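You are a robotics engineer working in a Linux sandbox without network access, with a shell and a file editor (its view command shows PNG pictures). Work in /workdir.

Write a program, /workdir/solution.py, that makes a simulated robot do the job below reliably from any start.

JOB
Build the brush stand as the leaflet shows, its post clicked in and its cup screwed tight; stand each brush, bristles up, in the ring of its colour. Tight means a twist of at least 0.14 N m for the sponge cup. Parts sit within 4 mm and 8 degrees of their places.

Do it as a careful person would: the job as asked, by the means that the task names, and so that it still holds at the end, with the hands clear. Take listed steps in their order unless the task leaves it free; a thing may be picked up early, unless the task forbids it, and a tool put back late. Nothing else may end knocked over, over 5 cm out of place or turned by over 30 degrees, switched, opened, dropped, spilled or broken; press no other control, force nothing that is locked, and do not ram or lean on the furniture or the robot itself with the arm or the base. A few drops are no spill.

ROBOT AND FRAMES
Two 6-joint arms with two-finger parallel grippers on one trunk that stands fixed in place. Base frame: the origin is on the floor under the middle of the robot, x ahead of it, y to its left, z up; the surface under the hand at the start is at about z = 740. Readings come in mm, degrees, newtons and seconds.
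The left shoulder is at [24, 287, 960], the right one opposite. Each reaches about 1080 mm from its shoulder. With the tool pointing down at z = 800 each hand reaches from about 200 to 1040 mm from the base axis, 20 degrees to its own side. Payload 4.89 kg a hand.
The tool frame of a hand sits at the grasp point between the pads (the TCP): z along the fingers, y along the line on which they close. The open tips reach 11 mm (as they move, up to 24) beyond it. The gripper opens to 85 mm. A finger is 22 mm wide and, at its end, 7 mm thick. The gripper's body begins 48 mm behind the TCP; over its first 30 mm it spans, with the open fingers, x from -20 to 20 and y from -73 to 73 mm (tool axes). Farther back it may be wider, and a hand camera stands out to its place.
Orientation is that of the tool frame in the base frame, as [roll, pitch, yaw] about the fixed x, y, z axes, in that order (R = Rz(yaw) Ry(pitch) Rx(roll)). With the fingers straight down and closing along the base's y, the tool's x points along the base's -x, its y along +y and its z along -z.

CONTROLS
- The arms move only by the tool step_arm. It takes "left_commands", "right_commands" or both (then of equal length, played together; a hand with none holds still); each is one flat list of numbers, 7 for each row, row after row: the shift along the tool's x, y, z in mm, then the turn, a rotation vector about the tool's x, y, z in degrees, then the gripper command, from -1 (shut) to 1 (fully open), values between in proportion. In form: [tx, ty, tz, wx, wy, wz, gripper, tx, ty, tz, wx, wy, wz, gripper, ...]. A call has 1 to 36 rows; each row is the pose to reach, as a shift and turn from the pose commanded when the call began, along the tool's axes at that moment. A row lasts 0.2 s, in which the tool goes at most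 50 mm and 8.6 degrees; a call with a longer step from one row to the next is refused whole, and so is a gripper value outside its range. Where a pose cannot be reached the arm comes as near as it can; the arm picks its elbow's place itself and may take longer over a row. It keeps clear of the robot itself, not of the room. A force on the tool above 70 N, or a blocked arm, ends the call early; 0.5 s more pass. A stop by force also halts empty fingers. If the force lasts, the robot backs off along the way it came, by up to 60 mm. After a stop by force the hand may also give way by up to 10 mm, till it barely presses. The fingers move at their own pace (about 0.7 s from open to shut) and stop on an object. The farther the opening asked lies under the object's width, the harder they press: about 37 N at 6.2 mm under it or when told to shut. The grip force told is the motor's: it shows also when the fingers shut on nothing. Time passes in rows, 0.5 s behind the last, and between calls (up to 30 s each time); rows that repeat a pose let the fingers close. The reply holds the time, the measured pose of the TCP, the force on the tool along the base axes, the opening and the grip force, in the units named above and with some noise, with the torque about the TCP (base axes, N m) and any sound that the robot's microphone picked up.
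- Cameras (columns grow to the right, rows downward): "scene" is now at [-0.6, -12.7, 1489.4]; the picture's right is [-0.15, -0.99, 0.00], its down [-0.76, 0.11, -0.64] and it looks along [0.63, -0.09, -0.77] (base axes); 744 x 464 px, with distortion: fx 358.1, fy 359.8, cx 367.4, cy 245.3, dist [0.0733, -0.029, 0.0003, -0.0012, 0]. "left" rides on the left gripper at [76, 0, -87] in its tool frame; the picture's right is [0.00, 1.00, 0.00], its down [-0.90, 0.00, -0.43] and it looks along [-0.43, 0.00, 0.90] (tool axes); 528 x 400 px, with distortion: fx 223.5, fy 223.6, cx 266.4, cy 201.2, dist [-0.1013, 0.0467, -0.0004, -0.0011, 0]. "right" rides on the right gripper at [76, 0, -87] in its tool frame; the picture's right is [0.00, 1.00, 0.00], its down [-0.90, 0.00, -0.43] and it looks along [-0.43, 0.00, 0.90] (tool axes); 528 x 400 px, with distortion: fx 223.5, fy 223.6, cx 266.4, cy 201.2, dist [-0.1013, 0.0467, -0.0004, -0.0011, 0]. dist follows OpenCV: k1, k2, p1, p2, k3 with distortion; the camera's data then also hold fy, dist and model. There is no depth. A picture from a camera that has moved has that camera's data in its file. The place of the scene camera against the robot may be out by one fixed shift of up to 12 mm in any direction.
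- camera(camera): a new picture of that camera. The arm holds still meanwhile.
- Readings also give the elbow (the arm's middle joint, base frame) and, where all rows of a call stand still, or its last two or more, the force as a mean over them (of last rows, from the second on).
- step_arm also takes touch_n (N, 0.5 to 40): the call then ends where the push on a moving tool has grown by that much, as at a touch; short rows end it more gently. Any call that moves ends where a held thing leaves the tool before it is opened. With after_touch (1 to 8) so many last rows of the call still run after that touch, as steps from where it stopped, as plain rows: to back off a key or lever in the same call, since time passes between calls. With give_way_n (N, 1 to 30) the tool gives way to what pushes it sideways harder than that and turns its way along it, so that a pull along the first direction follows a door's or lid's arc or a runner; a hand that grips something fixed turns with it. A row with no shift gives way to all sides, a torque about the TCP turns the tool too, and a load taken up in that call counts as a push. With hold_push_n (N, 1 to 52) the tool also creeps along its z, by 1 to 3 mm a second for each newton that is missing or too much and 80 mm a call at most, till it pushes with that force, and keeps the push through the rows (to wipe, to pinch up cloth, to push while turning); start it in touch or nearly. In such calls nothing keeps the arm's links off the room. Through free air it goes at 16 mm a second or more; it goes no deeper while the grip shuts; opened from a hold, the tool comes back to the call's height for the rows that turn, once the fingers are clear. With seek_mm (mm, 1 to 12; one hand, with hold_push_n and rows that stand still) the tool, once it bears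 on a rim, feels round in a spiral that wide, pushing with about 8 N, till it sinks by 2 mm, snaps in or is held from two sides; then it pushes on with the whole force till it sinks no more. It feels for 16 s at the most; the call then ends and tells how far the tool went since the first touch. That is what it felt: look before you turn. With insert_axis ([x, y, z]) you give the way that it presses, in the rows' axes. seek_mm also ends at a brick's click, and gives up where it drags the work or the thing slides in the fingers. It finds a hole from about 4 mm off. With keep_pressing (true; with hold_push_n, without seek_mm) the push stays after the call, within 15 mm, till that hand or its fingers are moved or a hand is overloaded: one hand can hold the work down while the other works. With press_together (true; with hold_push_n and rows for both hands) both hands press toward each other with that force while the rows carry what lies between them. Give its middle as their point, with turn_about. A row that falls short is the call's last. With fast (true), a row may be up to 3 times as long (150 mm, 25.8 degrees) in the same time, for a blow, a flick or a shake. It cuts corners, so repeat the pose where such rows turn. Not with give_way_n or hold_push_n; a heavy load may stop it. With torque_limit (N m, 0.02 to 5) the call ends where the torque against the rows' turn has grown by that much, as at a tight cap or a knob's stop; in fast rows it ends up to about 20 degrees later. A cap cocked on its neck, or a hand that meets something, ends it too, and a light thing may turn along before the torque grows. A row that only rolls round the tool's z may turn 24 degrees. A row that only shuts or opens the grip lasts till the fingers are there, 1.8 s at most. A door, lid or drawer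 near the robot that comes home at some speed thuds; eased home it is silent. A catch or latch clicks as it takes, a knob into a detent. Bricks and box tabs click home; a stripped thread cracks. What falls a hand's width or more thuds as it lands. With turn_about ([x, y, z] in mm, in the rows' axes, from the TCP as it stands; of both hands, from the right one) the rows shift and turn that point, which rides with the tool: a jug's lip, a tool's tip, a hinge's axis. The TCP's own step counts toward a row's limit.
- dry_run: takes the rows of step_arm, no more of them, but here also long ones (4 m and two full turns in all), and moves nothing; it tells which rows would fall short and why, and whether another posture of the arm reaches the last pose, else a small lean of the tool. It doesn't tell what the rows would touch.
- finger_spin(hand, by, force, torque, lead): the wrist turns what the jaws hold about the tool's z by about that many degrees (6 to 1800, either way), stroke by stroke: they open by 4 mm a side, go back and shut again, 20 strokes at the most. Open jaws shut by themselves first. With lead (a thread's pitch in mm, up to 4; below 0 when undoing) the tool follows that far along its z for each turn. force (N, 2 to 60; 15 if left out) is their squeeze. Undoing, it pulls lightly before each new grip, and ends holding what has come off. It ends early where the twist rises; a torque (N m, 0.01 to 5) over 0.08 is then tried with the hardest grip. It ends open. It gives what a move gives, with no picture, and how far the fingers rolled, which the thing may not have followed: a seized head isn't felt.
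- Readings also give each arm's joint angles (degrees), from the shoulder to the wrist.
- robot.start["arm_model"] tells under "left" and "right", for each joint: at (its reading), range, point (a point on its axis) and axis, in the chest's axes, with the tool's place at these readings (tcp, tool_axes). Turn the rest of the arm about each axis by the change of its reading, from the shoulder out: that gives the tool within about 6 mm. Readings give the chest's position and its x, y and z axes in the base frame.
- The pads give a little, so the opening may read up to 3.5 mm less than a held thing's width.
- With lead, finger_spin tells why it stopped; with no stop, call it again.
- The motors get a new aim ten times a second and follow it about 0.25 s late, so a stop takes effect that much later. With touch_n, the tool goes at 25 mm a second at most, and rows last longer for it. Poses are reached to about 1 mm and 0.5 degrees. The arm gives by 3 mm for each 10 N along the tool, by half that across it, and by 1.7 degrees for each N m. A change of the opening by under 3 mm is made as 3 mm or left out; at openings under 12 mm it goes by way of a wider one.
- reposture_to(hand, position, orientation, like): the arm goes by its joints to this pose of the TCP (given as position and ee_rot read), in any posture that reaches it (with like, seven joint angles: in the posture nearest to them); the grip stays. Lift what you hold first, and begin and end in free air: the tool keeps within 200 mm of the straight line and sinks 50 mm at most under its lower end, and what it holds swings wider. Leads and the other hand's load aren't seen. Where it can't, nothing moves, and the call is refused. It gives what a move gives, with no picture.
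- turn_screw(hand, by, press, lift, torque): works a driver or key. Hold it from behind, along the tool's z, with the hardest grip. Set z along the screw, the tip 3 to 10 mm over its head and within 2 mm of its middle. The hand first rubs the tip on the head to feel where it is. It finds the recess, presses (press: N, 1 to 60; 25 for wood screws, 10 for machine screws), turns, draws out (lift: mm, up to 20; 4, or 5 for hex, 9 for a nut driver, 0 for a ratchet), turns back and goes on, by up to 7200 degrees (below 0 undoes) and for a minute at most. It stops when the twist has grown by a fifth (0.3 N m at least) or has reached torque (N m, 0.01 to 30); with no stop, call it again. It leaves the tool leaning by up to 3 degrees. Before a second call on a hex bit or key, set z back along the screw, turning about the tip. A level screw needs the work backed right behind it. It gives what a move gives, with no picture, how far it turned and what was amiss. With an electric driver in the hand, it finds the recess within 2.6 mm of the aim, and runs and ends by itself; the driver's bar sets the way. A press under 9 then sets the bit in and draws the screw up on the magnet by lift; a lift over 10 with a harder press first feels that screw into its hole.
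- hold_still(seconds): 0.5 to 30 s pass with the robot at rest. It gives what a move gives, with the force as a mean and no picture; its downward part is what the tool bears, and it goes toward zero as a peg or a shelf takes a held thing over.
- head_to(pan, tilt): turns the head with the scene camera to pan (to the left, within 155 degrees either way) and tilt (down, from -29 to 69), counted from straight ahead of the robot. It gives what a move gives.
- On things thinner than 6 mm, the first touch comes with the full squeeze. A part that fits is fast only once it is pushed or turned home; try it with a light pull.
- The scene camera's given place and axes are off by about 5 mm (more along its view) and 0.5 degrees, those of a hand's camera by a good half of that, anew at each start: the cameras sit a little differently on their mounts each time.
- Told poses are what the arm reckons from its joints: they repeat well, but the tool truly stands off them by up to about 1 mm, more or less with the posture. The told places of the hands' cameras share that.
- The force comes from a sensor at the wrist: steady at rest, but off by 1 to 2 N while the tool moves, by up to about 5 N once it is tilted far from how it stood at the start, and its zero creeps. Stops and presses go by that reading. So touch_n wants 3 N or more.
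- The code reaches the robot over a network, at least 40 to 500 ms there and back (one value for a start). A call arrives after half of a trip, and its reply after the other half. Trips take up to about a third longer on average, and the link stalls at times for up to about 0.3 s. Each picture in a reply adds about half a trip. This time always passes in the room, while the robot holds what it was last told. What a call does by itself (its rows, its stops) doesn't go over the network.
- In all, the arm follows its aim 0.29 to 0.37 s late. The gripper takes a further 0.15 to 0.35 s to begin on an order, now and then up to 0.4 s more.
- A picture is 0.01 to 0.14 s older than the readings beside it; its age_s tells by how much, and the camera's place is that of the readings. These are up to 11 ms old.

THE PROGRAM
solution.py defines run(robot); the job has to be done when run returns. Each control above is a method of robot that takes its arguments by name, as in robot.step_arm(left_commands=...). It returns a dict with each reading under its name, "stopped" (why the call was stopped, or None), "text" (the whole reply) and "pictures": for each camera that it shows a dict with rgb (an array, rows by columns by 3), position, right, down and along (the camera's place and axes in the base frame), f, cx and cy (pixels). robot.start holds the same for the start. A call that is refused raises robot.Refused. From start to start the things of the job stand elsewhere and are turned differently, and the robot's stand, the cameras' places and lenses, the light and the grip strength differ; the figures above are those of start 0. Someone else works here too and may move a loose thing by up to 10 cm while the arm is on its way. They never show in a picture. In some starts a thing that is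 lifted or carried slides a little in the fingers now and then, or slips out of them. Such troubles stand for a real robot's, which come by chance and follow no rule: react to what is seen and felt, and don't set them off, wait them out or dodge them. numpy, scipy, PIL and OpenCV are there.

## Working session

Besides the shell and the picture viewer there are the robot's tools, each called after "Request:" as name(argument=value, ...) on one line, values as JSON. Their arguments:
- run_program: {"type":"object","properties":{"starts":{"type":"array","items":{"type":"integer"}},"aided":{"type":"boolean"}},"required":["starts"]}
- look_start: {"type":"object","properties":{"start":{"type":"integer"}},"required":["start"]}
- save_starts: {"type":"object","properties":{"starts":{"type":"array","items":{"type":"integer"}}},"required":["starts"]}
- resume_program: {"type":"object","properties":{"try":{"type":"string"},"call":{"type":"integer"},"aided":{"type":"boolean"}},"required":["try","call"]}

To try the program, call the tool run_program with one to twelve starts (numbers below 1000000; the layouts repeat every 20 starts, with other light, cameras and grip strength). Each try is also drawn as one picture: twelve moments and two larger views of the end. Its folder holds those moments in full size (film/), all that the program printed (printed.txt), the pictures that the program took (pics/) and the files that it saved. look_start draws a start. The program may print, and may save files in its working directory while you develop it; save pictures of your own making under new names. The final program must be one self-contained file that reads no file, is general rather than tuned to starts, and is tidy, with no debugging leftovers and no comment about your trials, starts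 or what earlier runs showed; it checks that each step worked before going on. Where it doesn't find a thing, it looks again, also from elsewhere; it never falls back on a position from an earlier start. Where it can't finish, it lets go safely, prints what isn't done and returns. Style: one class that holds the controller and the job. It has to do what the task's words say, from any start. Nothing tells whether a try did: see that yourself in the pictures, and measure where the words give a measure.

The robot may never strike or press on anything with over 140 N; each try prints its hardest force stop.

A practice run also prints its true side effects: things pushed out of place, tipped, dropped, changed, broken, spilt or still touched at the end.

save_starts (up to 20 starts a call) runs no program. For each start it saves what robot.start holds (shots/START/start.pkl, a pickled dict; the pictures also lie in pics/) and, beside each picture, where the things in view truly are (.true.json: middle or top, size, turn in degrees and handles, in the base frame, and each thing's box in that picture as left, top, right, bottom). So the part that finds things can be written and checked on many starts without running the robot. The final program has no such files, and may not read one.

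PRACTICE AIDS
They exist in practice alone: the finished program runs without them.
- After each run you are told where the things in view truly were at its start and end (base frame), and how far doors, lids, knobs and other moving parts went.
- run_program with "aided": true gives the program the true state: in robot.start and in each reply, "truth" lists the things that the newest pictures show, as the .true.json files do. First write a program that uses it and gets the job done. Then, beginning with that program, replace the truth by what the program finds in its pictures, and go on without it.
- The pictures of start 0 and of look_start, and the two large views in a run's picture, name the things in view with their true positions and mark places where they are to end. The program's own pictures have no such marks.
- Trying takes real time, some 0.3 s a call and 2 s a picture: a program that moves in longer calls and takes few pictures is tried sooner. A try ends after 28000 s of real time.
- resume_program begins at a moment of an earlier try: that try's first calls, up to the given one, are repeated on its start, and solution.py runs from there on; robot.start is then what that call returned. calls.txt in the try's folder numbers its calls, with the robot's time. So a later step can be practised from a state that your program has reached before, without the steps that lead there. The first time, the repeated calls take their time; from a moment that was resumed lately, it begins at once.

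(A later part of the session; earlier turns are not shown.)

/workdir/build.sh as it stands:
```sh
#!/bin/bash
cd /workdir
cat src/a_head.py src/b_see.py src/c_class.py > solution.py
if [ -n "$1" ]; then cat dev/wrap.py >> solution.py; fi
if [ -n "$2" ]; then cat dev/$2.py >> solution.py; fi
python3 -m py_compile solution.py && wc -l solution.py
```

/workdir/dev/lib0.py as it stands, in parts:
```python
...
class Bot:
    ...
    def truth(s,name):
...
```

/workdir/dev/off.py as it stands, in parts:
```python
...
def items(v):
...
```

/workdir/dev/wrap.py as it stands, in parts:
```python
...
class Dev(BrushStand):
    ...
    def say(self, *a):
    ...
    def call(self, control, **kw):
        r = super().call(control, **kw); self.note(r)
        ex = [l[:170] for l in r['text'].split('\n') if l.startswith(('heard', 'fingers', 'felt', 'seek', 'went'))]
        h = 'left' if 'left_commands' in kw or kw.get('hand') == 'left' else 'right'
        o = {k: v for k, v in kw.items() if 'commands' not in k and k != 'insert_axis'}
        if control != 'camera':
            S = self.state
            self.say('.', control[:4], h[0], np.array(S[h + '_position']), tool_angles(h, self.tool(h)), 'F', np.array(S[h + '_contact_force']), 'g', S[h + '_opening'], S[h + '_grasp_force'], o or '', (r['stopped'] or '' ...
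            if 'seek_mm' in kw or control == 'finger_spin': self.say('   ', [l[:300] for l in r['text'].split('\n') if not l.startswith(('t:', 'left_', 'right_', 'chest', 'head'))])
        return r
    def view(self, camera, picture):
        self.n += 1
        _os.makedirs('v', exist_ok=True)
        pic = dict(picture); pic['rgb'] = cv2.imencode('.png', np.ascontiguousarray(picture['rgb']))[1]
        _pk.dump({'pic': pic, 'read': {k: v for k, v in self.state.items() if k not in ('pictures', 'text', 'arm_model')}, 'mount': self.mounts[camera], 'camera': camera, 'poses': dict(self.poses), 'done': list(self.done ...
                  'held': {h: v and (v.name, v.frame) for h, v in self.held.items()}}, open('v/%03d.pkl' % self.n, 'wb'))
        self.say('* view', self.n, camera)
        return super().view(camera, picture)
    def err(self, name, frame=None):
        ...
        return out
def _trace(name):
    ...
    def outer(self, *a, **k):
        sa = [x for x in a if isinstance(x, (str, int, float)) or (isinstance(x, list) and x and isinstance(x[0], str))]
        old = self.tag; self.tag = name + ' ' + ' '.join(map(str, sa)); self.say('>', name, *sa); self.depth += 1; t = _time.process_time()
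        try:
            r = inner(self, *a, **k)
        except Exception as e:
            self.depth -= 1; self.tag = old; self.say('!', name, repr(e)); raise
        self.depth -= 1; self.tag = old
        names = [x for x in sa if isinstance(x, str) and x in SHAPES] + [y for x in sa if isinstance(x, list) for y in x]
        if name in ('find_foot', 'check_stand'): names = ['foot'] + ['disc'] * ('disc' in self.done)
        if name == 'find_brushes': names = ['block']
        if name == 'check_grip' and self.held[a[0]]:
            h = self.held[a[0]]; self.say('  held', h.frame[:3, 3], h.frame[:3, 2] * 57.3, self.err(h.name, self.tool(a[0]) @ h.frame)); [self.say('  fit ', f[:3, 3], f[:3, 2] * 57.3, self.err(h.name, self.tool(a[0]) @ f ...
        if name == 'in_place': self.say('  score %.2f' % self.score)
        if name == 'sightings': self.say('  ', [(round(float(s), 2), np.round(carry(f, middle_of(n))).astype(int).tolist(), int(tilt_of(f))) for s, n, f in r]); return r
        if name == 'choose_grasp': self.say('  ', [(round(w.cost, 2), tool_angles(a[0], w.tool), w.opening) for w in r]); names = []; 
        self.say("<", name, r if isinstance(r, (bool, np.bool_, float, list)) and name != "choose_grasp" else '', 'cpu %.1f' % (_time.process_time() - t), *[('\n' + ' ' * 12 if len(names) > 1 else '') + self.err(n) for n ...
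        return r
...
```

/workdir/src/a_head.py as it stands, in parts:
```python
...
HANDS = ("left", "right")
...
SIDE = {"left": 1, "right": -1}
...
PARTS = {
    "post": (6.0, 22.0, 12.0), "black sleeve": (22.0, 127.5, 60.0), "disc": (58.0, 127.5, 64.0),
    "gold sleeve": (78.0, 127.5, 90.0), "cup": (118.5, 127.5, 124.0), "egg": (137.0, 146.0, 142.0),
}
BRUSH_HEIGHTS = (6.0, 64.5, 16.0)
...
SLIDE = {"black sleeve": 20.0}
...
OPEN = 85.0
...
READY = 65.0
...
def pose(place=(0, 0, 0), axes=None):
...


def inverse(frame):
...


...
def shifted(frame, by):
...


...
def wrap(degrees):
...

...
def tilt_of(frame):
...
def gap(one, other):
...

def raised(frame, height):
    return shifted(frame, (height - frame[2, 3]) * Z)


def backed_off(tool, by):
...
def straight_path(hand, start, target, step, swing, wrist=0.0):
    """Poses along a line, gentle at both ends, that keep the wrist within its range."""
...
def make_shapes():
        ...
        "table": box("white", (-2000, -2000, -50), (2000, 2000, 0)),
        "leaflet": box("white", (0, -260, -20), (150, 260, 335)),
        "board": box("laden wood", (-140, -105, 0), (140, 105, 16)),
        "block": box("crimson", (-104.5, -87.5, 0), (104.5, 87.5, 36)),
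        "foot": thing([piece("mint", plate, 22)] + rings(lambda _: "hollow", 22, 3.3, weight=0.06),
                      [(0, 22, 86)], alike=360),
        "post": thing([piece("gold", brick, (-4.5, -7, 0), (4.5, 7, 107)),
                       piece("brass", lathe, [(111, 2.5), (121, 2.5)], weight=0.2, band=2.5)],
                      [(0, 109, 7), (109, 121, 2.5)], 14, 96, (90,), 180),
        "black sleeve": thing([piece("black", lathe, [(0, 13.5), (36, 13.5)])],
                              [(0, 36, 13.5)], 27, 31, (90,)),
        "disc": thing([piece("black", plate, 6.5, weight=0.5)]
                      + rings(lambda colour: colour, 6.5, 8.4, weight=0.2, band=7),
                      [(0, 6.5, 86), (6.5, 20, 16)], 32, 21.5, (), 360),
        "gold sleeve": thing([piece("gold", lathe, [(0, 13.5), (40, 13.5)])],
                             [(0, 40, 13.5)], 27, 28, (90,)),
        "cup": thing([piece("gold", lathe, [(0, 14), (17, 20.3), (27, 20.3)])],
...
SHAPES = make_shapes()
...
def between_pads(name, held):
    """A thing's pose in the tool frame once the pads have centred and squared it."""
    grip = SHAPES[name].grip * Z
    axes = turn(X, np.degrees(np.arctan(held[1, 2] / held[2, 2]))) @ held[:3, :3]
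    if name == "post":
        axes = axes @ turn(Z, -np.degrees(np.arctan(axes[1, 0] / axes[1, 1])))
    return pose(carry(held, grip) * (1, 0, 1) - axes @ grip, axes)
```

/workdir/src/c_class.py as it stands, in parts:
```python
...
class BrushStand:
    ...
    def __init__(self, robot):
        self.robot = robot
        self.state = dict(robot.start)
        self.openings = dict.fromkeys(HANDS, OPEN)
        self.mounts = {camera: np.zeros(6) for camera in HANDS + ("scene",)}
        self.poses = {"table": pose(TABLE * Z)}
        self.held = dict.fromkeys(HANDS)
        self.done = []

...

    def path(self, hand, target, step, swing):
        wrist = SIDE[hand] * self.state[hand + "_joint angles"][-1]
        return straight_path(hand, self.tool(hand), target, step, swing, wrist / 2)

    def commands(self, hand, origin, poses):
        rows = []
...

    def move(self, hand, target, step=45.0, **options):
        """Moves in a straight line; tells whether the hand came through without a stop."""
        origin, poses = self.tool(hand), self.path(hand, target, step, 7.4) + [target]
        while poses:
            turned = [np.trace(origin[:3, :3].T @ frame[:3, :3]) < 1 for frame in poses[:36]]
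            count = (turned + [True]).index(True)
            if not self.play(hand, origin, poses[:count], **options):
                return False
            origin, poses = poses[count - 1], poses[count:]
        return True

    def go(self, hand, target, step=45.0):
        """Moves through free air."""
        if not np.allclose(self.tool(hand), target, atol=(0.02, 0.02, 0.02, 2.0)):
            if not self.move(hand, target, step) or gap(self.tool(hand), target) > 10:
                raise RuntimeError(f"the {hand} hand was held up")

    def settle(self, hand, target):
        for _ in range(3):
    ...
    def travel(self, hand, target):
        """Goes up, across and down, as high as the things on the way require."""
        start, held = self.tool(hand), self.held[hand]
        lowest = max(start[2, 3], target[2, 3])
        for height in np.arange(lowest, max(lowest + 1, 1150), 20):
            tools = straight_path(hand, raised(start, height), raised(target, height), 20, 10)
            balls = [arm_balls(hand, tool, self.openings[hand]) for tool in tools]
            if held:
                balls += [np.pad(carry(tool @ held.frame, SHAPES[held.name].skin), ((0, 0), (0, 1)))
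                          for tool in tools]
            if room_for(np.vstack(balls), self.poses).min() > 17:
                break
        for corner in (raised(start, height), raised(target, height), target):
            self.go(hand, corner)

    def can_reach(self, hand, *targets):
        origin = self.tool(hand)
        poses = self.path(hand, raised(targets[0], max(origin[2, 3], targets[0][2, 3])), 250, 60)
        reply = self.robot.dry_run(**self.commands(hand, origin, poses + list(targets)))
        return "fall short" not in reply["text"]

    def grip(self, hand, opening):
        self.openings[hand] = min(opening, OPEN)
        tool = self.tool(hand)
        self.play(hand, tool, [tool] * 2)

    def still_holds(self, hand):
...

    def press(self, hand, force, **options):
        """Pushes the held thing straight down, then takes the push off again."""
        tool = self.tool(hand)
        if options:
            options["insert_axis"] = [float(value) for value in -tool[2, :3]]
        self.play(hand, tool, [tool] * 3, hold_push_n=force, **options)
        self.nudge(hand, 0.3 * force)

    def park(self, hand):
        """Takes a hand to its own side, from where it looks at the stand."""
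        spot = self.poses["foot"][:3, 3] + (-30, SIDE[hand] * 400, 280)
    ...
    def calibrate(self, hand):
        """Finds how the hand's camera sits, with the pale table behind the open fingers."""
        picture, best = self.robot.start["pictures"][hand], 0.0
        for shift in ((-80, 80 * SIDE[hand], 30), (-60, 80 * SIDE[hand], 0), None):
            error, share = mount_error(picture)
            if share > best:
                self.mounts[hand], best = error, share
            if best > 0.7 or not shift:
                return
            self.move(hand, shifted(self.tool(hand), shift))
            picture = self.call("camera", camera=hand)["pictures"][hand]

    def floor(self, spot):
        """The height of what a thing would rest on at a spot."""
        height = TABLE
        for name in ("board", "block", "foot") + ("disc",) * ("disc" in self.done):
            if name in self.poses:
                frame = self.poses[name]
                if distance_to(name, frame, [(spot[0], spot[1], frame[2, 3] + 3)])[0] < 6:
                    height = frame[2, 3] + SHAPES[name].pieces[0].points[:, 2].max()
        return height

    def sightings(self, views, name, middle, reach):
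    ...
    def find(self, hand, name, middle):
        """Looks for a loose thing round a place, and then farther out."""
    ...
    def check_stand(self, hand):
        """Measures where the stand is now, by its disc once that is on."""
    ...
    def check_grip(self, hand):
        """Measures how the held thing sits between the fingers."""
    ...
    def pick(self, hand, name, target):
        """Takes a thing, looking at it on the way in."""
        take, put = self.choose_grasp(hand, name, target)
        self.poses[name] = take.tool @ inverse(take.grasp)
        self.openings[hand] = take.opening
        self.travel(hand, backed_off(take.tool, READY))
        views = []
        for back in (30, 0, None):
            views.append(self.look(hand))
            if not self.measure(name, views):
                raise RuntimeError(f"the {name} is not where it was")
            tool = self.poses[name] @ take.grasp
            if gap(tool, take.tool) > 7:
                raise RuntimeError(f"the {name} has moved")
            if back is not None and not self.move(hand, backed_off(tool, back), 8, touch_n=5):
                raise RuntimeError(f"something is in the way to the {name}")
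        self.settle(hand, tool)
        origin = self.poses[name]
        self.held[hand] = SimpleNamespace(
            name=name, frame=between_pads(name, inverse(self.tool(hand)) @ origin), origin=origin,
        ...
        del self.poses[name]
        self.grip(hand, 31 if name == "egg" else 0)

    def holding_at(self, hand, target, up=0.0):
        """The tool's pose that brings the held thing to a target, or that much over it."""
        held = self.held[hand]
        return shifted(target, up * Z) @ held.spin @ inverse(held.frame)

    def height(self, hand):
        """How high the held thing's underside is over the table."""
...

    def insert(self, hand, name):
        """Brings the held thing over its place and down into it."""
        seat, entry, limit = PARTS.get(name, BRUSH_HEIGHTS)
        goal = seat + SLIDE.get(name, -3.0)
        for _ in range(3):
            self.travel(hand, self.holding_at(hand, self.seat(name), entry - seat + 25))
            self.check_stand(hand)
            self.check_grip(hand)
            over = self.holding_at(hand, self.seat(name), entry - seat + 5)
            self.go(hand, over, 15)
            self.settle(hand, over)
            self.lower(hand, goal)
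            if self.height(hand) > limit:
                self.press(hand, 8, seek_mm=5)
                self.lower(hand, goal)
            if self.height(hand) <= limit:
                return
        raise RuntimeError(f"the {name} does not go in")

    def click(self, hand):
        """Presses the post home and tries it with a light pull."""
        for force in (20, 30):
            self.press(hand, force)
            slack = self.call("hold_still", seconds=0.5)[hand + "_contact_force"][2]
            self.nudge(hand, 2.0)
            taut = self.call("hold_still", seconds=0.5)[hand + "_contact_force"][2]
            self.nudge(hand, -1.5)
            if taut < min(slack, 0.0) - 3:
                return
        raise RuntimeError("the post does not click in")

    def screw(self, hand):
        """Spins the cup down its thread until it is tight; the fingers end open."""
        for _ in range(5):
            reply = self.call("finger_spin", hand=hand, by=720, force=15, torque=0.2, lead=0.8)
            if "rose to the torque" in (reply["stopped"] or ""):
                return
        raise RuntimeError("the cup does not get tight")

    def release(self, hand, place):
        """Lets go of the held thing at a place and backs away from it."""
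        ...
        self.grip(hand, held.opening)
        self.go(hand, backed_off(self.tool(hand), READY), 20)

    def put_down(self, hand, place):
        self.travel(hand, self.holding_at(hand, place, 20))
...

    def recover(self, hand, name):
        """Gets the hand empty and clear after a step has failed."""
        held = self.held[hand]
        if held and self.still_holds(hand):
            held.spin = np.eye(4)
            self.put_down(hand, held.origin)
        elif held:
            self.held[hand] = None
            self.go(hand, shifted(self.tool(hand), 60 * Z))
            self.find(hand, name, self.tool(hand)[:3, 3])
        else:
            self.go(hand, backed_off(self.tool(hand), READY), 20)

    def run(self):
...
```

```bash
cd /workdir && grep "^\[" runs/013_start1/log.txt | cut -c1-150
```

```text
[0.3, 0.0, 0.0, 0.0, 0.0, 0.0] [0.0, 0.0, 0.0] [0.0, 0.0, 0.0] [13.6, 7.0, 0.0, 102.9, 109.9, 90.4, 13.4]
[0.6, 0.0, 0.0, 0.0, 0.0, 0.0] [0.0, 0.0, 0.0] [0.0, 0.0, 0.0] [13.6, 7.0, 0.0, 102.9, 109.9, 90.4, 13.4]
[0.9, 0.0, 0.0, 0.0, 0.0, 0.0] [1.4, -0.21, 0.2] [0.0, 0.0, 0.0] [13.6, 6.9, 0.0, 103.1, 109.9, 90.4, 13.4]
[1.2, 0.0, 0.0, 0.0, 0.0, 0.0] [1.3, -0.21, 0.3] [0.0, 0.0, 0.0] [13.6, 6.9, 0.0, 103.1, 109.9, 90.4, 13.4]
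[1.5, 0.0, 0.0, 0.0, 0.0, 0.0] [1.3, -0.21, 0.2] [0.0, 0.0, 0.0] [13.6, 6.9, 0.0, 103.1, 109.9, 90.4, 13.4]
[1.8, 0.0, 0.0, 0.0, 0.0, 0.0] [2.4, -0.31, -0.1] [0.0, 0.0, 0.0] [13.6, 6.8, 0.0, 103.2, 109.9, 90.4, 13.4]
[2.1, 0.0, 0.0, 0.0, 0.0, 0.0] [2.3, -0.31, -0.1] [0.0, 0.0, 0.0] [13.6, 6.8, 0.0, 103.2, 109.9, 90.4, 13.4]
[1.8, 0.0, 0.0, 0.0, 0.0, 0.0] [2.3, -0.31, -0.1] [0.0, 0.0, 0.0] [13.6, 6.8, 0.0, 103.2, 109.9, 90.4, 13.4]
[1.5, 0.0, 0.0, 0.0, 0.0, 0.0] [2.3, -0.31, -0.1] [0.0, 0.0, 0.0] [13.6, 6.8, 0.0, 103.2, 109.9, 90.4, 13.4]
[1.2, 0.0, 0.0, 0.0, 0.0, 0.0] [1.0, -0.2, 0.1] [0.0, 0.0, 0.0] [13.6, 6.9, 0.0, 103.1, 109.9, 90.4, 13.4]
[0.9, 0.0, 0.0, 0.0, 0.0, 0.0] [1.1, -0.3, -0.0] [0.0, 0.0, 0.0] [13.6, 6.9, 0.0, 103.1, 109.9, 90.4, 13.4]
[0.6, 0.0, 0.0, 0.0, 0.0, 0.0] [1.1, -0.3, -0.0] [0.0, 0.0, 0.0] [13.6, 6.9, 0.0, 103.1, 109.9, 90.4, 13.4]
[0.3, 0.0, 0.0, 0.0, 0.0, 0.0] [0.2, -0.3, 0.3] [0.0, 0.0, 0.0] [13.6, 7.1, 0.0, 102.9, 109.9, 90.4, 13.4]
[-0.0, 0.0, 0.0, 0.0, 0.0, 0.0] [0.2, -0.3, 0.2] [0.0, 0.0, 0.0] [13.6, 7.0, 0.0, 102.9, 109.9, 90.4, 13.4]
[-0.3, 0.0, 0.0, 0.0, 0.0, 0.0] [0.2, -0.3, 0.2] [0.0, 0.0, 0.0] [13.6, 7.0, 0.0, 102.9, 109.9, 90.4, 13.4]
[-0.6, 0.0, 0.0, 0.0, 0.0, 0.0] [-0.8, 0.1, 0.3] [0.0, 0.0, 0.0] [13.5, 7.2, 0.0, 102.8, 109.9, 90.4, 13.3]
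[-0.6, 0.3, 0.0, 0.0, 0.0, 0.0] [-0.8, 0.1, 0.2] [0.0, 0.0, 0.0] [13.5, 7.2, 0.0, 102.8, 109.9, 90.4, 13.3]
[-0.6, 0.6, 0.0, 0.0, 0.0, 0.0] [-0.7, 0.9, 0.21] [0.0, 0.0, 0.0] [13.4, 7.1, 0.0, 102.9, 109.9, 90.4, 13.2]
[-0.6, 0.9, 0.0, 0.0, 0.0, 0.0] [-0.7, 0.9, 0.21] [0.0, 0.0, 0.0] [13.4, 7.1, 0.0, 102.9, 109.9, 90.4, 13.2]
[-0.6, 1.2, 0.0, 0.0, 0.0, 0.0] [-0.7, 0.9, 0.21] [0.0, 0.0, 0.0] [13.4, 7.1, 0.0, 102.9, 109.9, 90.4, 13.2]
[-0.6, 1.5, 0.0, 0.0, 0.0, 0.0] [-0.59, 1.8, 0.11] [0.0, 0.0, 0.0] [13.3, 7.0, 0.0, 103.0, 109.9, 90.4, 13.1]
[-0.6, 1.8, 0.0, 0.0, 0.0, 0.0] [-0.59, 1.8, 0.11] [0.0, 0.0, 0.0] [13.3, 7.0, 0.0, 103.0, 109.9, 90.4, 13.1]
[-0.6, 2.1, 0.0, 0.0, 0.0, 0.0] [-0.59, 1.7, 0.11] [0.0, 0.0, 0.0] [13.3, 7.0, 0.0, 103.0, 109.9, 90.4, 13.1]
[-0.6, 1.8, 0.0, 0.0, 0.0, 0.0] [-0.59, 1.8, 0.11] [0.0, 0.0, 0.0] [13.3, 7.0, 0.0, 103.0, 109.9, 90.4, 13.1]
[-0.6, 1.5, 0.0, 0.0, 0.0, 0.0] [-0.59, 1.8, 0.11] [0.0, 0.0, 0.0] [13.3, 7.0, 0.0, 103.0, 109.9, 90.4, 13.1]
[-0.6, 1.2, 0.0, 0.0, 0.0, 0.0] [-0.7, 0.7, 0.1] [0.0, 0.0, 0.0] [13.4, 7.1, 0.0, 102.9, 109.9, 90.4, 13.2]
[-0.6, 0.9, 0.0, 0.0, 0.0, 0.0] [-0.7, 0.7, 0.1] [0.0, 0.0, 0.0] [13.4, 7.1, 0.0, 102.9, 109.9, 90.4, 13.2]
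[-0.6, 0.6, 0.0, 0.0, 0.0, 0.0] [-0.7, 0.8, 0.11] [0.0, 0.0, 0.0] [13.4, 7.1, 0.0, 102.9, 109.9, 90.4, 13.2]
[-0.6, 0.3, 0.0, 0.0, 0.0, 0.0] [-0.7, 0.7, 0.1] [0.0, 0.0, 0.0] [13.4, 7.1, 0.0, 102.9, 109.9, 90.4, 13.2]
[-0.6, -0.0, 0.0, 0.0, 0.0, 0.0] [-0.7, -0.2, -0.0] [0.0, 0.0, 0.0] [13.5, 7.2, 0.0, 102.8, 109.9, 90.4, 13.3]
[-0.6, -0.3, 0.0, 0.0, 0.0, 0.0] [-0.7, -0.2, -0.0] [0.0, 0.0, 0.0] [13.5, 7.2, 0.0, 102.8, 109.9, 90.4, 13.3]
[-0.6, -0.6, 0.0, 0.0, 0.0, 0.0] [-0.7, -0.2, -0.0] [0.0, 0.0, 0.0] [13.5, 7.2, 0.0, 102.8, 109.9, 90.4, 13.3]
[-0.6, -0.6, 0.3, 0.0, 0.0, 0.0] [-0.7, -0.2, -0.0] [0.0, 0.0, 0.0] [13.5, 7.2, 0.0, 102.8, 109.9, 90.4, 13.3]
[-0.6, -0.6, 0.6, 0.0, 0.0, 0.0] [-0.7, -0.2, -0.0] [0.0, 0.0, 0.0] [13.5, 7.2, 0.0, 102.8, 109.9, 90.4, 13.3]
[-0.6, -0.6, 0.9, 0.0, 0.0, 0.0] [-0.7, -0.3, 1.0] [0.0, 0.0, 0.0] [13.5, 7.2, 0.0, 102.9, 110.0, 90.4, 13.3]
[-0.6, -0.6, 1.2, 0.0, 0.0, 0.0] [-0.7, -0.3, 1.0] [0.0, 0.0, 0.0] [13.5, 7.2, 0.0, 102.9, 110.0, 90.4, 13.3]
[-0.6, -0.6, 1.5, 0.0, 0.0, 0.0] [-0.7, -0.3, 1.0] [0.0, 0.0, 0.0] [13.5, 7.2, 0.0, 102.9, 110.0, 90.4, 13.3]
[-0.6, -0.6, 1.8, 0.0, 0.0, 0.0] [-0.9, -0.21, 2.0] [0.0, 0.0, 0.0] [13.5, 7.3, 0.0, 103.0, 110.2, 90.4, 13.3]
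[-0.6, -0.6, 2.1, 0.0, 0.0, 0.0] [-0.9, -0.21, 2.0] [0.0, 0.0, 0.0] [13.5, 7.3, 0.0, 103.0, 110.2, 90.4, 13.3]
[-0.6, -0.6, 1.8, 0.0, 0.0, 0.0] [-0.9, -0.21, 2.0] [0.0, 0.0, 0.0] [13.5, 7.3, 0.0, 103.0, 110.2, 90.4, 13.3]
[-0.6, -0.6, 1.5, 0.0, 0.0, 0.0] [-0.9, -0.21, 2.0] [0.0, 0.0, 0.0] [13.5, 7.3, 0.0, 103.0, 110.2, 90.4, 13.3]
[-0.6, -0.6, 1.2, 0.0, 0.0, 0.0] [-0.9, -0.4, 0.8] [0.0, 0.0, 0.0] [13.5, 7.2, 0.0, 102.9, 110.0, 90.4, 13.3]
[-0.6, -0.6, 0.9, 0.0, 0.0, 0.0] [-0.9, -0.4, 0.9] [0.0, 0.0, 0.0] [13.5, 7.2, 0.0, 102.9, 110.0, 90.4, 13.3]
[-0.6, -0.6, 0.6, 0.0, 0.0, 0.0] [-0.9, -0.4, 0.9] [0.0, 0.0, 0.0] [13.5, 7.2, 0.0, 102.9, 110.0, 90.4, 13.3]
[-0.6, -0.6, 0.3, 0.0, 0.0, 0.0] [-1.1, -0.1, -0.1] [0.0, 0.0, 0.0] [13.5, 7.2, 0.0, 102.8, 109.9, 90.4, 13.3]
[-0.6, -0.6, -0.0, 0.0, 0.0, 0.0] [-1.1, -0.1, -0.0] [0.0, 0.0, 0.0] [13.5, 7.2, 0.0, 102.8, 109.9, 90.4, 13.3]
[-0.6, -0.6, -0.3, 0.0, 0.0, 0.0] [-1.1, -0.1, -0.0] [0.0, 0.0, 0.0] [13.5, 7.2, 0.0, 102.8, 109.9, 90.4, 13.3]
[-0.6, -0.6, -0.6, 0.0, 0.0, 0.0] [-0.9, -0.19, -1.4] [0.0, 0.0, 0.0] [13.5, 7.1, 0.0, 102.7, 109.7, 90.4, 13.3]
[-0.6, -0.6, -0.6, 0.0, 0.15, 0.0] [-0.9, -0.19, -1.3] [0.0, 0.0, 0.0] [13.5, 7.1, 0.0, 102.7, 109.7, 90.4, 13.3]
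[-0.6, -0.6, -0.6, 0.0, 0.3, 0.0] [-0.9, -0.19, -1.3] [0.0, 0.0, 0.0] [13.5, 7.1, 0.0, 102.7, 109.7, 90.4, 13.3]
[-0.6, -0.6, -0.6, 0.0, 0.45, 0.0] [-1.0, -0.19, -1.3] [0.0, 0.5, 0.0] [13.5, 7.3, 0.0, 102.3, 109.1, 90.2, 13.3]
[-0.6, -0.6, -0.6, 0.0, 0.6, 0.0] [-1.0, -0.19, -1.4] [0.0, 0.5, 0.0] [13.5, 7.3, 0.0, 102.3, 109.1, 90.2, 13.3]
[-0.6, -0.6, -0.6, 0.0, 0.75, 0.0] [-1.0, -0.19, -1.4] [0.0, 0.5, 0.0] [13.5, 7.3, 0.0, 102.3, 109.1, 90.2, 13.3]
[-0.6, -0.6, -0.6, 0.0, 0.9, 0.0] [-1.0, -0.19, -1.3] [0.1, 1.0, 0.01] [13.4, 7.5, 0.0, 102.0, 108.4, 90.1, 13.2]
[-0.6, -0.6, -0.6, 0.0, 1.05, 0.0] [-1.0, -0.19, -1.4] [0.1, 1.0, 0.01] [13.4, 7.5, 0.0, 102.0, 108.5, 90.1, 13.2]
[-0.6, -0.6, -0.6, 0.0, 0.9, 0.0] [-1.0, -0.19, -1.3] [0.1, 1.0, 0.01] [13.4, 7.5, 0.0, 102.0, 108.5, 90.1, 13.2]
[-0.6, -0.6, -0.6, 0.0, 0.75, 0.0] [-1.0, -0.19, -1.3] [0.1, 1.0, 0.01] [13.4, 7.5, 0.0, 102.0, 108.5, 90.1, 13.2]
[-0.6, -0.6, -0.6, 0.0, 0.6, 0.0] [-1.0, -0.29, -1.4] [0.1, 0.5, 0.0] [13.5, 7.3, 0.0, 102.3, 109.1, 90.2, 13.3]
[-0.6, -0.6, -0.6, 0.0, 0.45, 0.0] [-0.9, -0.29, -1.3] [0.1, 0.5, 0.0] [13.5, 7.3, 0.0, 102.3, 109.1, 90.2, 13.3]
[-0.6, -0.6, -0.6, 0.0, 0.3, 0.0] [-0.9, -0.29, -1.3] [0.1, 0.5, 0.0] [13.5, 7.3, 0.0, 102.3, 109.1, 90.2, 13.3]
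[-0.6, -0.6, -0.6, 0.0, 0.15, 0.0] [-0.8, -0.29, -1.4] [0.0, 0.0, 0.0] [13.5, 7.1, 0.0, 102.7, 109.7, 90.4, 13.4]
[-0.6, -0.6, -0.6, 0.0, -0.0, 0.0] [-0.8, -0.29, -1.4] [0.0, 0.0, 0.0] [13.5, 7.1, 0.0, 102.7, 109.7, 90.4, 13.4]
[-0.6, -0.6, -0.6, 0.0, -0.15, 0.0] [-0.8, -0.29, -1.4] [0.0, 0.0, 0.0] [13.5, 7.1, 0.0, 102.7, 109.7, 90.4, 13.4]
[-0.6, -0.6, -0.6, 0.0, -0.3, 0.0] [-0.8, -0.29, -1.4] [0.0, 0.0, 0.0] [13.5, 7.1, 0.0, 102.7, 109.7, 90.4, 13.4]
[-0.6, -0.6, -0.6, 0.0, -0.3, 0.0] [-0.8, -0.29, -1.4] [0.0, 0.0, 0.0] [13.5, 7.1, 0.0, 102.7, 109.7, 90.4, 13.4]
[-0.6, -0.6, -0.6, 0.0, -0.3, 0.0] [-0.8, -0.29, -1.4] [0.0, 0.0, 0.0] [13.5, 7.1, 0.0, 102.7, 109.7, 90.4, 13.4]
[-0.6, -0.6, -0.6, 0.0, -0.3, 0.0] [-0.8, -0.29, -1.4] [0.0, 0.0, 0.0] [13.5, 7.1, 0.0, 102.7, 109.7, 90.4, 13.4]
[-0.6, -0.6, -0.6, 0.0, -0.3, 0.0] [-0.8, -0.29, -1.4] [0.0, 0.0, 0.0] [13.5, 7.1, 0.0, 102.7, 109.7, 90.4, 13.4]
[-0.6, -0.6, -0.6, 0.0, -0.3, 0.0] [0.1, -0.5, -0.6] [0.0, -0.2, -0.0] [13.6, 7.0, 0.0, 103.0, 110.1, 90.4, 13.4]
[-0.6, -0.6, -0.6, 0.0, -0.3, 0.0] [-0.6, -0.79, -0.61] [0.0, -0.2, -0.0] [13.6, 7.1, 0.0, 102.9, 110.1, 90.4, 13.4]
[-0.6, -0.6, -0.6, 0.0, -0.3, 0.0] [-0.6, -0.89, -0.71] [0.0, -0.2, -0.0] [13.6, 7.0, 0.0, 102.9, 110.1, 90.4, 13.4]
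[-0.6, -0.6, -0.6, 0.0, -0.3, 0.0] [-0.5, -0.5, -0.3] [0.0, -0.2, -0.0] [13.6, 7.0, 0.0, 102.9, 110.1, 90.4, 13.4]
[-0.6, -0.6, -0.6, 0.0, -0.3, 0.0] [-0.8, -0.59, -0.6] [0.0, -0.2, -0.0] [13.6, 7.1, 0.0, 102.9, 110.1, 90.4, 13.4]
[-0.6, -0.6, -0.6, 0.0, -0.3, 0.0] [-0.8, -0.69, -0.7] [0.0, -0.2, -0.0] [13.6, 7.1, 0.0, 102.9, 110.1, 90.4, 13.4]
[-0.6, -0.6, -0.6, 0.0, -0.3, 0.0] [-0.5, -0.4, -0.3] [0.0, -0.2, -0.0] [13.6, 7.0, 0.0, 103.0, 110.1, 90.4, 13.4]
[-0.6, -0.6, -0.6, 0.0, -0.3, 0.0] [-0.9, -0.69, -0.5] [0.0, -0.2, -0.0] [13.6, 7.1, 0.0, 102.9, 110.1, 90.4, 13.4]
[-0.6, -0.6, -0.6, 0.0, -0.3, 0.0] [-0.3, -0.69, -0.6] [0.0, -0.2, -0.0] [13.6, 7.0, 0.0, 103.0, 110.1, 90.4, 13.4]
[-0.6, -0.6, -0.6, 0.0, -0.3, 0.0] [-0.2, -0.9, -0.61] [0.0, -0.2, -0.0] [13.6, 7.0, 0.0, 103.0, 110.1, 90.4, 13.4]
```

```bash
cd /workdir
python3 - <<'E'
c=open('src/c_class.py').read()
def rep(a,b):
    global c
    assert c.count(a)==1,(c.count(a),a)
    c=c.replace(a,b)
def method(name,new):
    global c
    i=c.index('    def %s('%name); j=c.find('\n    def ',i+5); k=c.find('\n    # ',i+5); e=c.find('\n\ndef run',i)
    j=min(x for x in (j,k,e) if x>0)
    c=c[:i]+new.strip('\n')+('\n' if new.strip() else '')+c[j+(0 if new.strip() else 1):]
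rep('''        self.openings = dict''','''        self.aims = {hand: self.tool(hand) for hand in HANDS}
        self.openings = dict''')
method('path','''
    def path(self, hand, target, step, swing):
        wrist = SIDE[hand] * self.state[hand + "_joint angles"][-1]
        return straight_path(hand, self.aims[hand], target, step, swing, wrist / 2)
''')
method('commands','''
    def commands(self, hand, poses):
        rows = []
        for frame in poses:
            step = inverse(self.aims[hand]) @ frame
            rows += [*step[:3, 3], *Rotation.from_matrix(step[:3, :3]).as_rotvec(degrees=True),
                     2 * self.openings[hand] / OPEN - 1]
        return {hand + "_commands": [float(value) for value in rows]}
''')
method('play','''
    def play(self, hand, poses, **options):
        """Runs one call of rows and keeps track of the commanded pose."""
        reply = self.call("step_arm", **self.commands(hand, poses), **options)
        tool = self.tool(hand)
        on_aim = gap(tool, poses[-1]) < 0.9 and angle_between(tool, poses[-1]) < 0.6
        self.aims[hand] = poses[-1] if on_aim else tool
        if self.held[hand] and not self.still_holds(hand):
            raise RuntimeError(f"the {self.held[hand].name} left the fingers")
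        return reply
''')
method('move','''
    def move(self, hand, target, step=45.0, **options):
        """Moves in a straight line; tells whether the hand came through without a stop."""
        poses = self.path(hand, target, step, 7.4) + [target]
        while poses:
            far = [angle_between(self.aims[hand], frame) > 90 for frame in poses[:36]]
            count = (far + [True]).index(True)
            if self.play(hand, poses[:count], **options)["stopped"]:
                return False
            if gap(self.tool(hand), poses[count - 1]) > 10:
                return False
            poses = poses[count:]
        return True
''')
method('go','''
    def go(self, hand, target, step=45.0):
        """Moves through free air."""
        if gap(self.aims[hand], target) > 1 or angle_between(self.aims[hand], target) > 0.5:
            if not self.move(hand, target, step):
                raise RuntimeError(f"the {hand} hand was held up")
''')
method('settle','''
    def shift(self, hand, by, step=5.0, **options):
        return self.move(hand, shifted(self.aims[hand], by), step, **options)
''')
method('nudge','''
    def load(self, hand):
        """The upward force on a hand at rest."""
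        return self.call("hold_still", seconds=0.5)[hand + "_contact_force"][2]

    def unload(self, hand):
        """Moves up or down until the hand neither presses nor pulls."""
        for _ in range(4):
            force = self.load(hand)
            if abs(force + 0.5) < 2:
                return
            self.shift(hand, 0.35 * (force + 0.5) * Z)
''')
rep("start, held = self.tool(hand), self.held[hand]","start, held = self.aims[hand], self.held[hand]")
method('can_reach','''
    def can_reach(self, hand, *targets):
        above = raised(targets[0], max(self.aims[hand][2, 3], targets[0][2, 3]))
        poses = self.path(hand, above, 250, 60) + list(targets)
        return "fall short" not in self.robot.dry_run(**self.commands(hand, poses))["text"]
''')
method('grip','''
    def grip(self, hand, opening):
        self.openings[hand] = min(opening, OPEN)
        self.play(hand, [self.aims[hand]] * 2)
''')
method('press','''
    def press(self, hand, force, **options):
        """Pushes the held thing straight down, then takes the push off again."""
        aim = self.aims[hand]
        if options:
            options["insert_axis"] = [float(value) for value in -aim[2, :3]]
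        text = self.play(hand, [aim] * 3, hold_push_n=force, **options)["text"]
        self.unload(hand)
        return text
''')
rep("self.move(hand, shifted(self.tool(hand), shift))","self.shift(hand, shift, 45)")
rep('''        frame = self.poses[name]
        spread = (5, 5, 8, 1, 5, 5) if tilt_of(frame) > 20 else (5, 5, 3)
''','''        frame = self.poses[name]
        spread = (5, 5, 8, 1, 5, 5) if tilt_of(frame) > 20 else (5, 5, 3)[:2 + (name == "disc")]
        if name == "post" and tilt_of(frame) < 20:
            frame = pose(frame[:3, 3], self.poses["board"][:3, :3])
''')
rep('''        self.settle(hand, tool)
        origin''','''        origin''')
rep('''        self.grip(hand, 31 if name == "egg" else 0)
''','''        self.grip(hand, 31 if name == "egg" else 0)
        if not self.shift(hand, 16 * Z, touch_n=5):
            self.shift(hand, (tool[2, 3] - self.aims[hand][2, 3]) * Z)
            self.release(hand, origin)
            raise RuntimeError(f"the {name} does not come up")
''')
method('lower','''
    def lower(self, hand, height, force=4):
        """Lowers the held thing to a height, or until it touches."""
        self.shift(hand, (height - self.height(hand)) * Z, touch_n=force)

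    def hover(self, hand, target, up):
        """Brings the held thing's underside exactly over a target."""
        self.go(hand, self.holding_at(hand, target, up + 4), 15)
        for _ in range(2):
            off = (target - self.tool(hand) @ self.held[hand].frame)[:2, 3]
            if np.linalg.norm(off) > 0.45:
                self.shift(hand, np.append(0.8 * off, -2))
''')
method('insert','''
    def insert(self, hand, name):
        """Brings the held thing over its place and down into it."""
        seat, entry, limit = PARTS.get(name, BRUSH_HEIGHTS)
        goal = seat + SLIDE.get(name, -4.0)
        for attempt in range(3):
            self.travel(hand, self.holding_at(hand, self.seat(name), entry - seat + 25))
            self.check_stand(hand)
            self.check_grip(hand)
            self.hover(hand, self.seat(name), entry - seat + 4)
            self.lower(hand, goal)
            for _ in range(2):
                if limit < self.height(hand):
                    self.lower(hand, goal, 7)
            if self.height(hand) > limit and (attempt or SHAPES[name].length < 100):
                self.press(hand, 8, seek_mm=4)
                self.lower(hand, goal)
            if self.height(hand) <= limit:
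                return
        raise RuntimeError(f"the {name} does not go in")
''')
method('click','''
    def click(self, hand):
        """Presses the post home and tries it with a light pull."""
        for force in (20, 28):
            self.press(hand, force)
            self.shift(hand, 3 * Z)
            if self.load(hand) < -3:
                self.unload(hand)
                return True
            self.lower(hand, 0)
        return False
''')
rep('''                return
        raise RuntimeError("the cup does not get tight")''','''                return True
        return False''')
rep('''            reply = self.call("finger_spin", hand=hand, by=720, force=15, torque=0.2, lead=0.8)
''','''            reply = self.call("finger_spin", hand=hand, by=720, force=15, torque=0.2, lead=0.8)
            self.aims[hand] = self.tool(hand)
''')
rep('''        if name == "post":
            self.click(hand)
        if name == "cup":
            self.screw(hand)
''','''        if name == "post" and not self.click(hand):
            print("the post does not click in")
        if name == "cup" and not self.screw(hand):
            print("the cup does not get tight")
''')
rep("self.go(hand, backed_off(self.tool(hand), READY), 20)\n\n    def put_down","self.go(hand, backed_off(self.aims[hand], READY), 20)\n\n    def put_down")
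method('recover','''
    def recover(self, hand, name):
        """Gets the hand empty and clear after a step has failed."""
        held = self.held[hand]
        if held and self.still_holds(hand):
            raise RuntimeError("stuck")
        elif held:
            self.held[hand] = None
            self.shift(hand, 60 * Z, 30)
            self.find(hand, name, self.tool(hand)[:3, 3])
        else:
            self.go(hand, backed_off(self.aims[hand], READY), 20)
''')
open('src/c_class.py','w').write(c)
a=open('src/a_head.py').read()
a=a.replace('''def raised(''','''def angle_between(one, other):
    return np.degrees(np.arccos(np.clip((np.sum(one[:3, :3] * other[:3, :3]) - 1) / 2, -1, 1)))


def raised(''').replace("14, 96, (90,), 180)","14, 80, (90,), 180)")
open('src/a_head.py','w').write(a)
w=open('dev/wrap.py').read()
w=w.replace("        h = 'left' if 'left_commands' in kw or kw.get('hand') == 'left' else 'right'\n","        h = self.h = 'left' if 'left_commands' in kw else 'right' if 'right_commands' in kw else kw.get('hand', getattr(self, 'h', 'left'))\n")
w=w.replace("(r['stopped'] or '')[:110]","(r['stopped'] or '').replace('the force on the tool changed by as much as was asked; the commanded pose now lies on the row', 'TOUCH' + ' ' * 99)[:110].strip()")
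w=w.replace("[self.say('  fit ', f[:3, 3], f[:3, 2] * 57.3, self.err(h.name, self.tool(a[0]) @ f)) for f in self.fit[:2]]; self.say('  scores %.2f %.2f' % self.fit[2:])","self.say('  fit ', self.fit[0][:3, 3], self.fit[0][:3, 2] * 57.3, 'scores %.2f %.2f' % self.fit[2:])")
w=w.replace("'held': {h:","'truth': {k: v[0] for k, v in self.truth.items() if self.state['t'] - v[1] < 1}, 'held': {h:")
open('dev/wrap.py','w').write(w)
E
cat > dev/ed.py <<'E'
class Ed:
    def __init__(s,f): s.f='/workdir/'+f; s.c=open(s.f).read()
    def rep(s,a,b,n=1):
        assert s.c.count(a)==n,(s.c.count(a),a); s.c=s.c.replace(a,b); return s
    def method(s,name,new):
        c=s.c; i=c.index('    def %s('%name); j=min(x for x in (c.find('\n    def ',i+5),c.find('\n    # ',i+5),c.find('\n\ndef run',i)) if x>0)
        s.c=c[:i]+new.strip('\n')+('\n' if new.strip() else '')+c[j+(0 if new.strip() else 1):]; return s
    def func(s,name,new):
        c=s.c; i=c.index('\ndef %s('%name)+1; j=c.find('\n\n\n',i); j=len(c) if j<0 else j+3
        s.c=c[:i]+(new.strip('\n')+('\n\n\n' if j<len(c) else '\n') if new.strip() else '')+c[j:]; return s
    def save(s): open(s.f,'w').write(s.c)
E
cat > dev/brief.sh <<'E'
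#!/bin/bash
# brief.sh RUN_start : key lines of a log
grep -E "> install|held |TOUCH|heard|score |!|seek|went since|rolled|stopped" /workdir/runs/$1*/log.txt | grep -v "view\|fingers rolled: .*strokes.*'\]$" | sed -e 's/stopped in row [0-9]* ([a-z]* hand)://' -e "s/{'touch_n': \([0-9]*\)}/t\1/" -e 's/  */ /g' | cut -c1-${2:-170}
E
chmod +x dev/brief.sh; ./build.sh dev
```

```text
1268 solution.py
```

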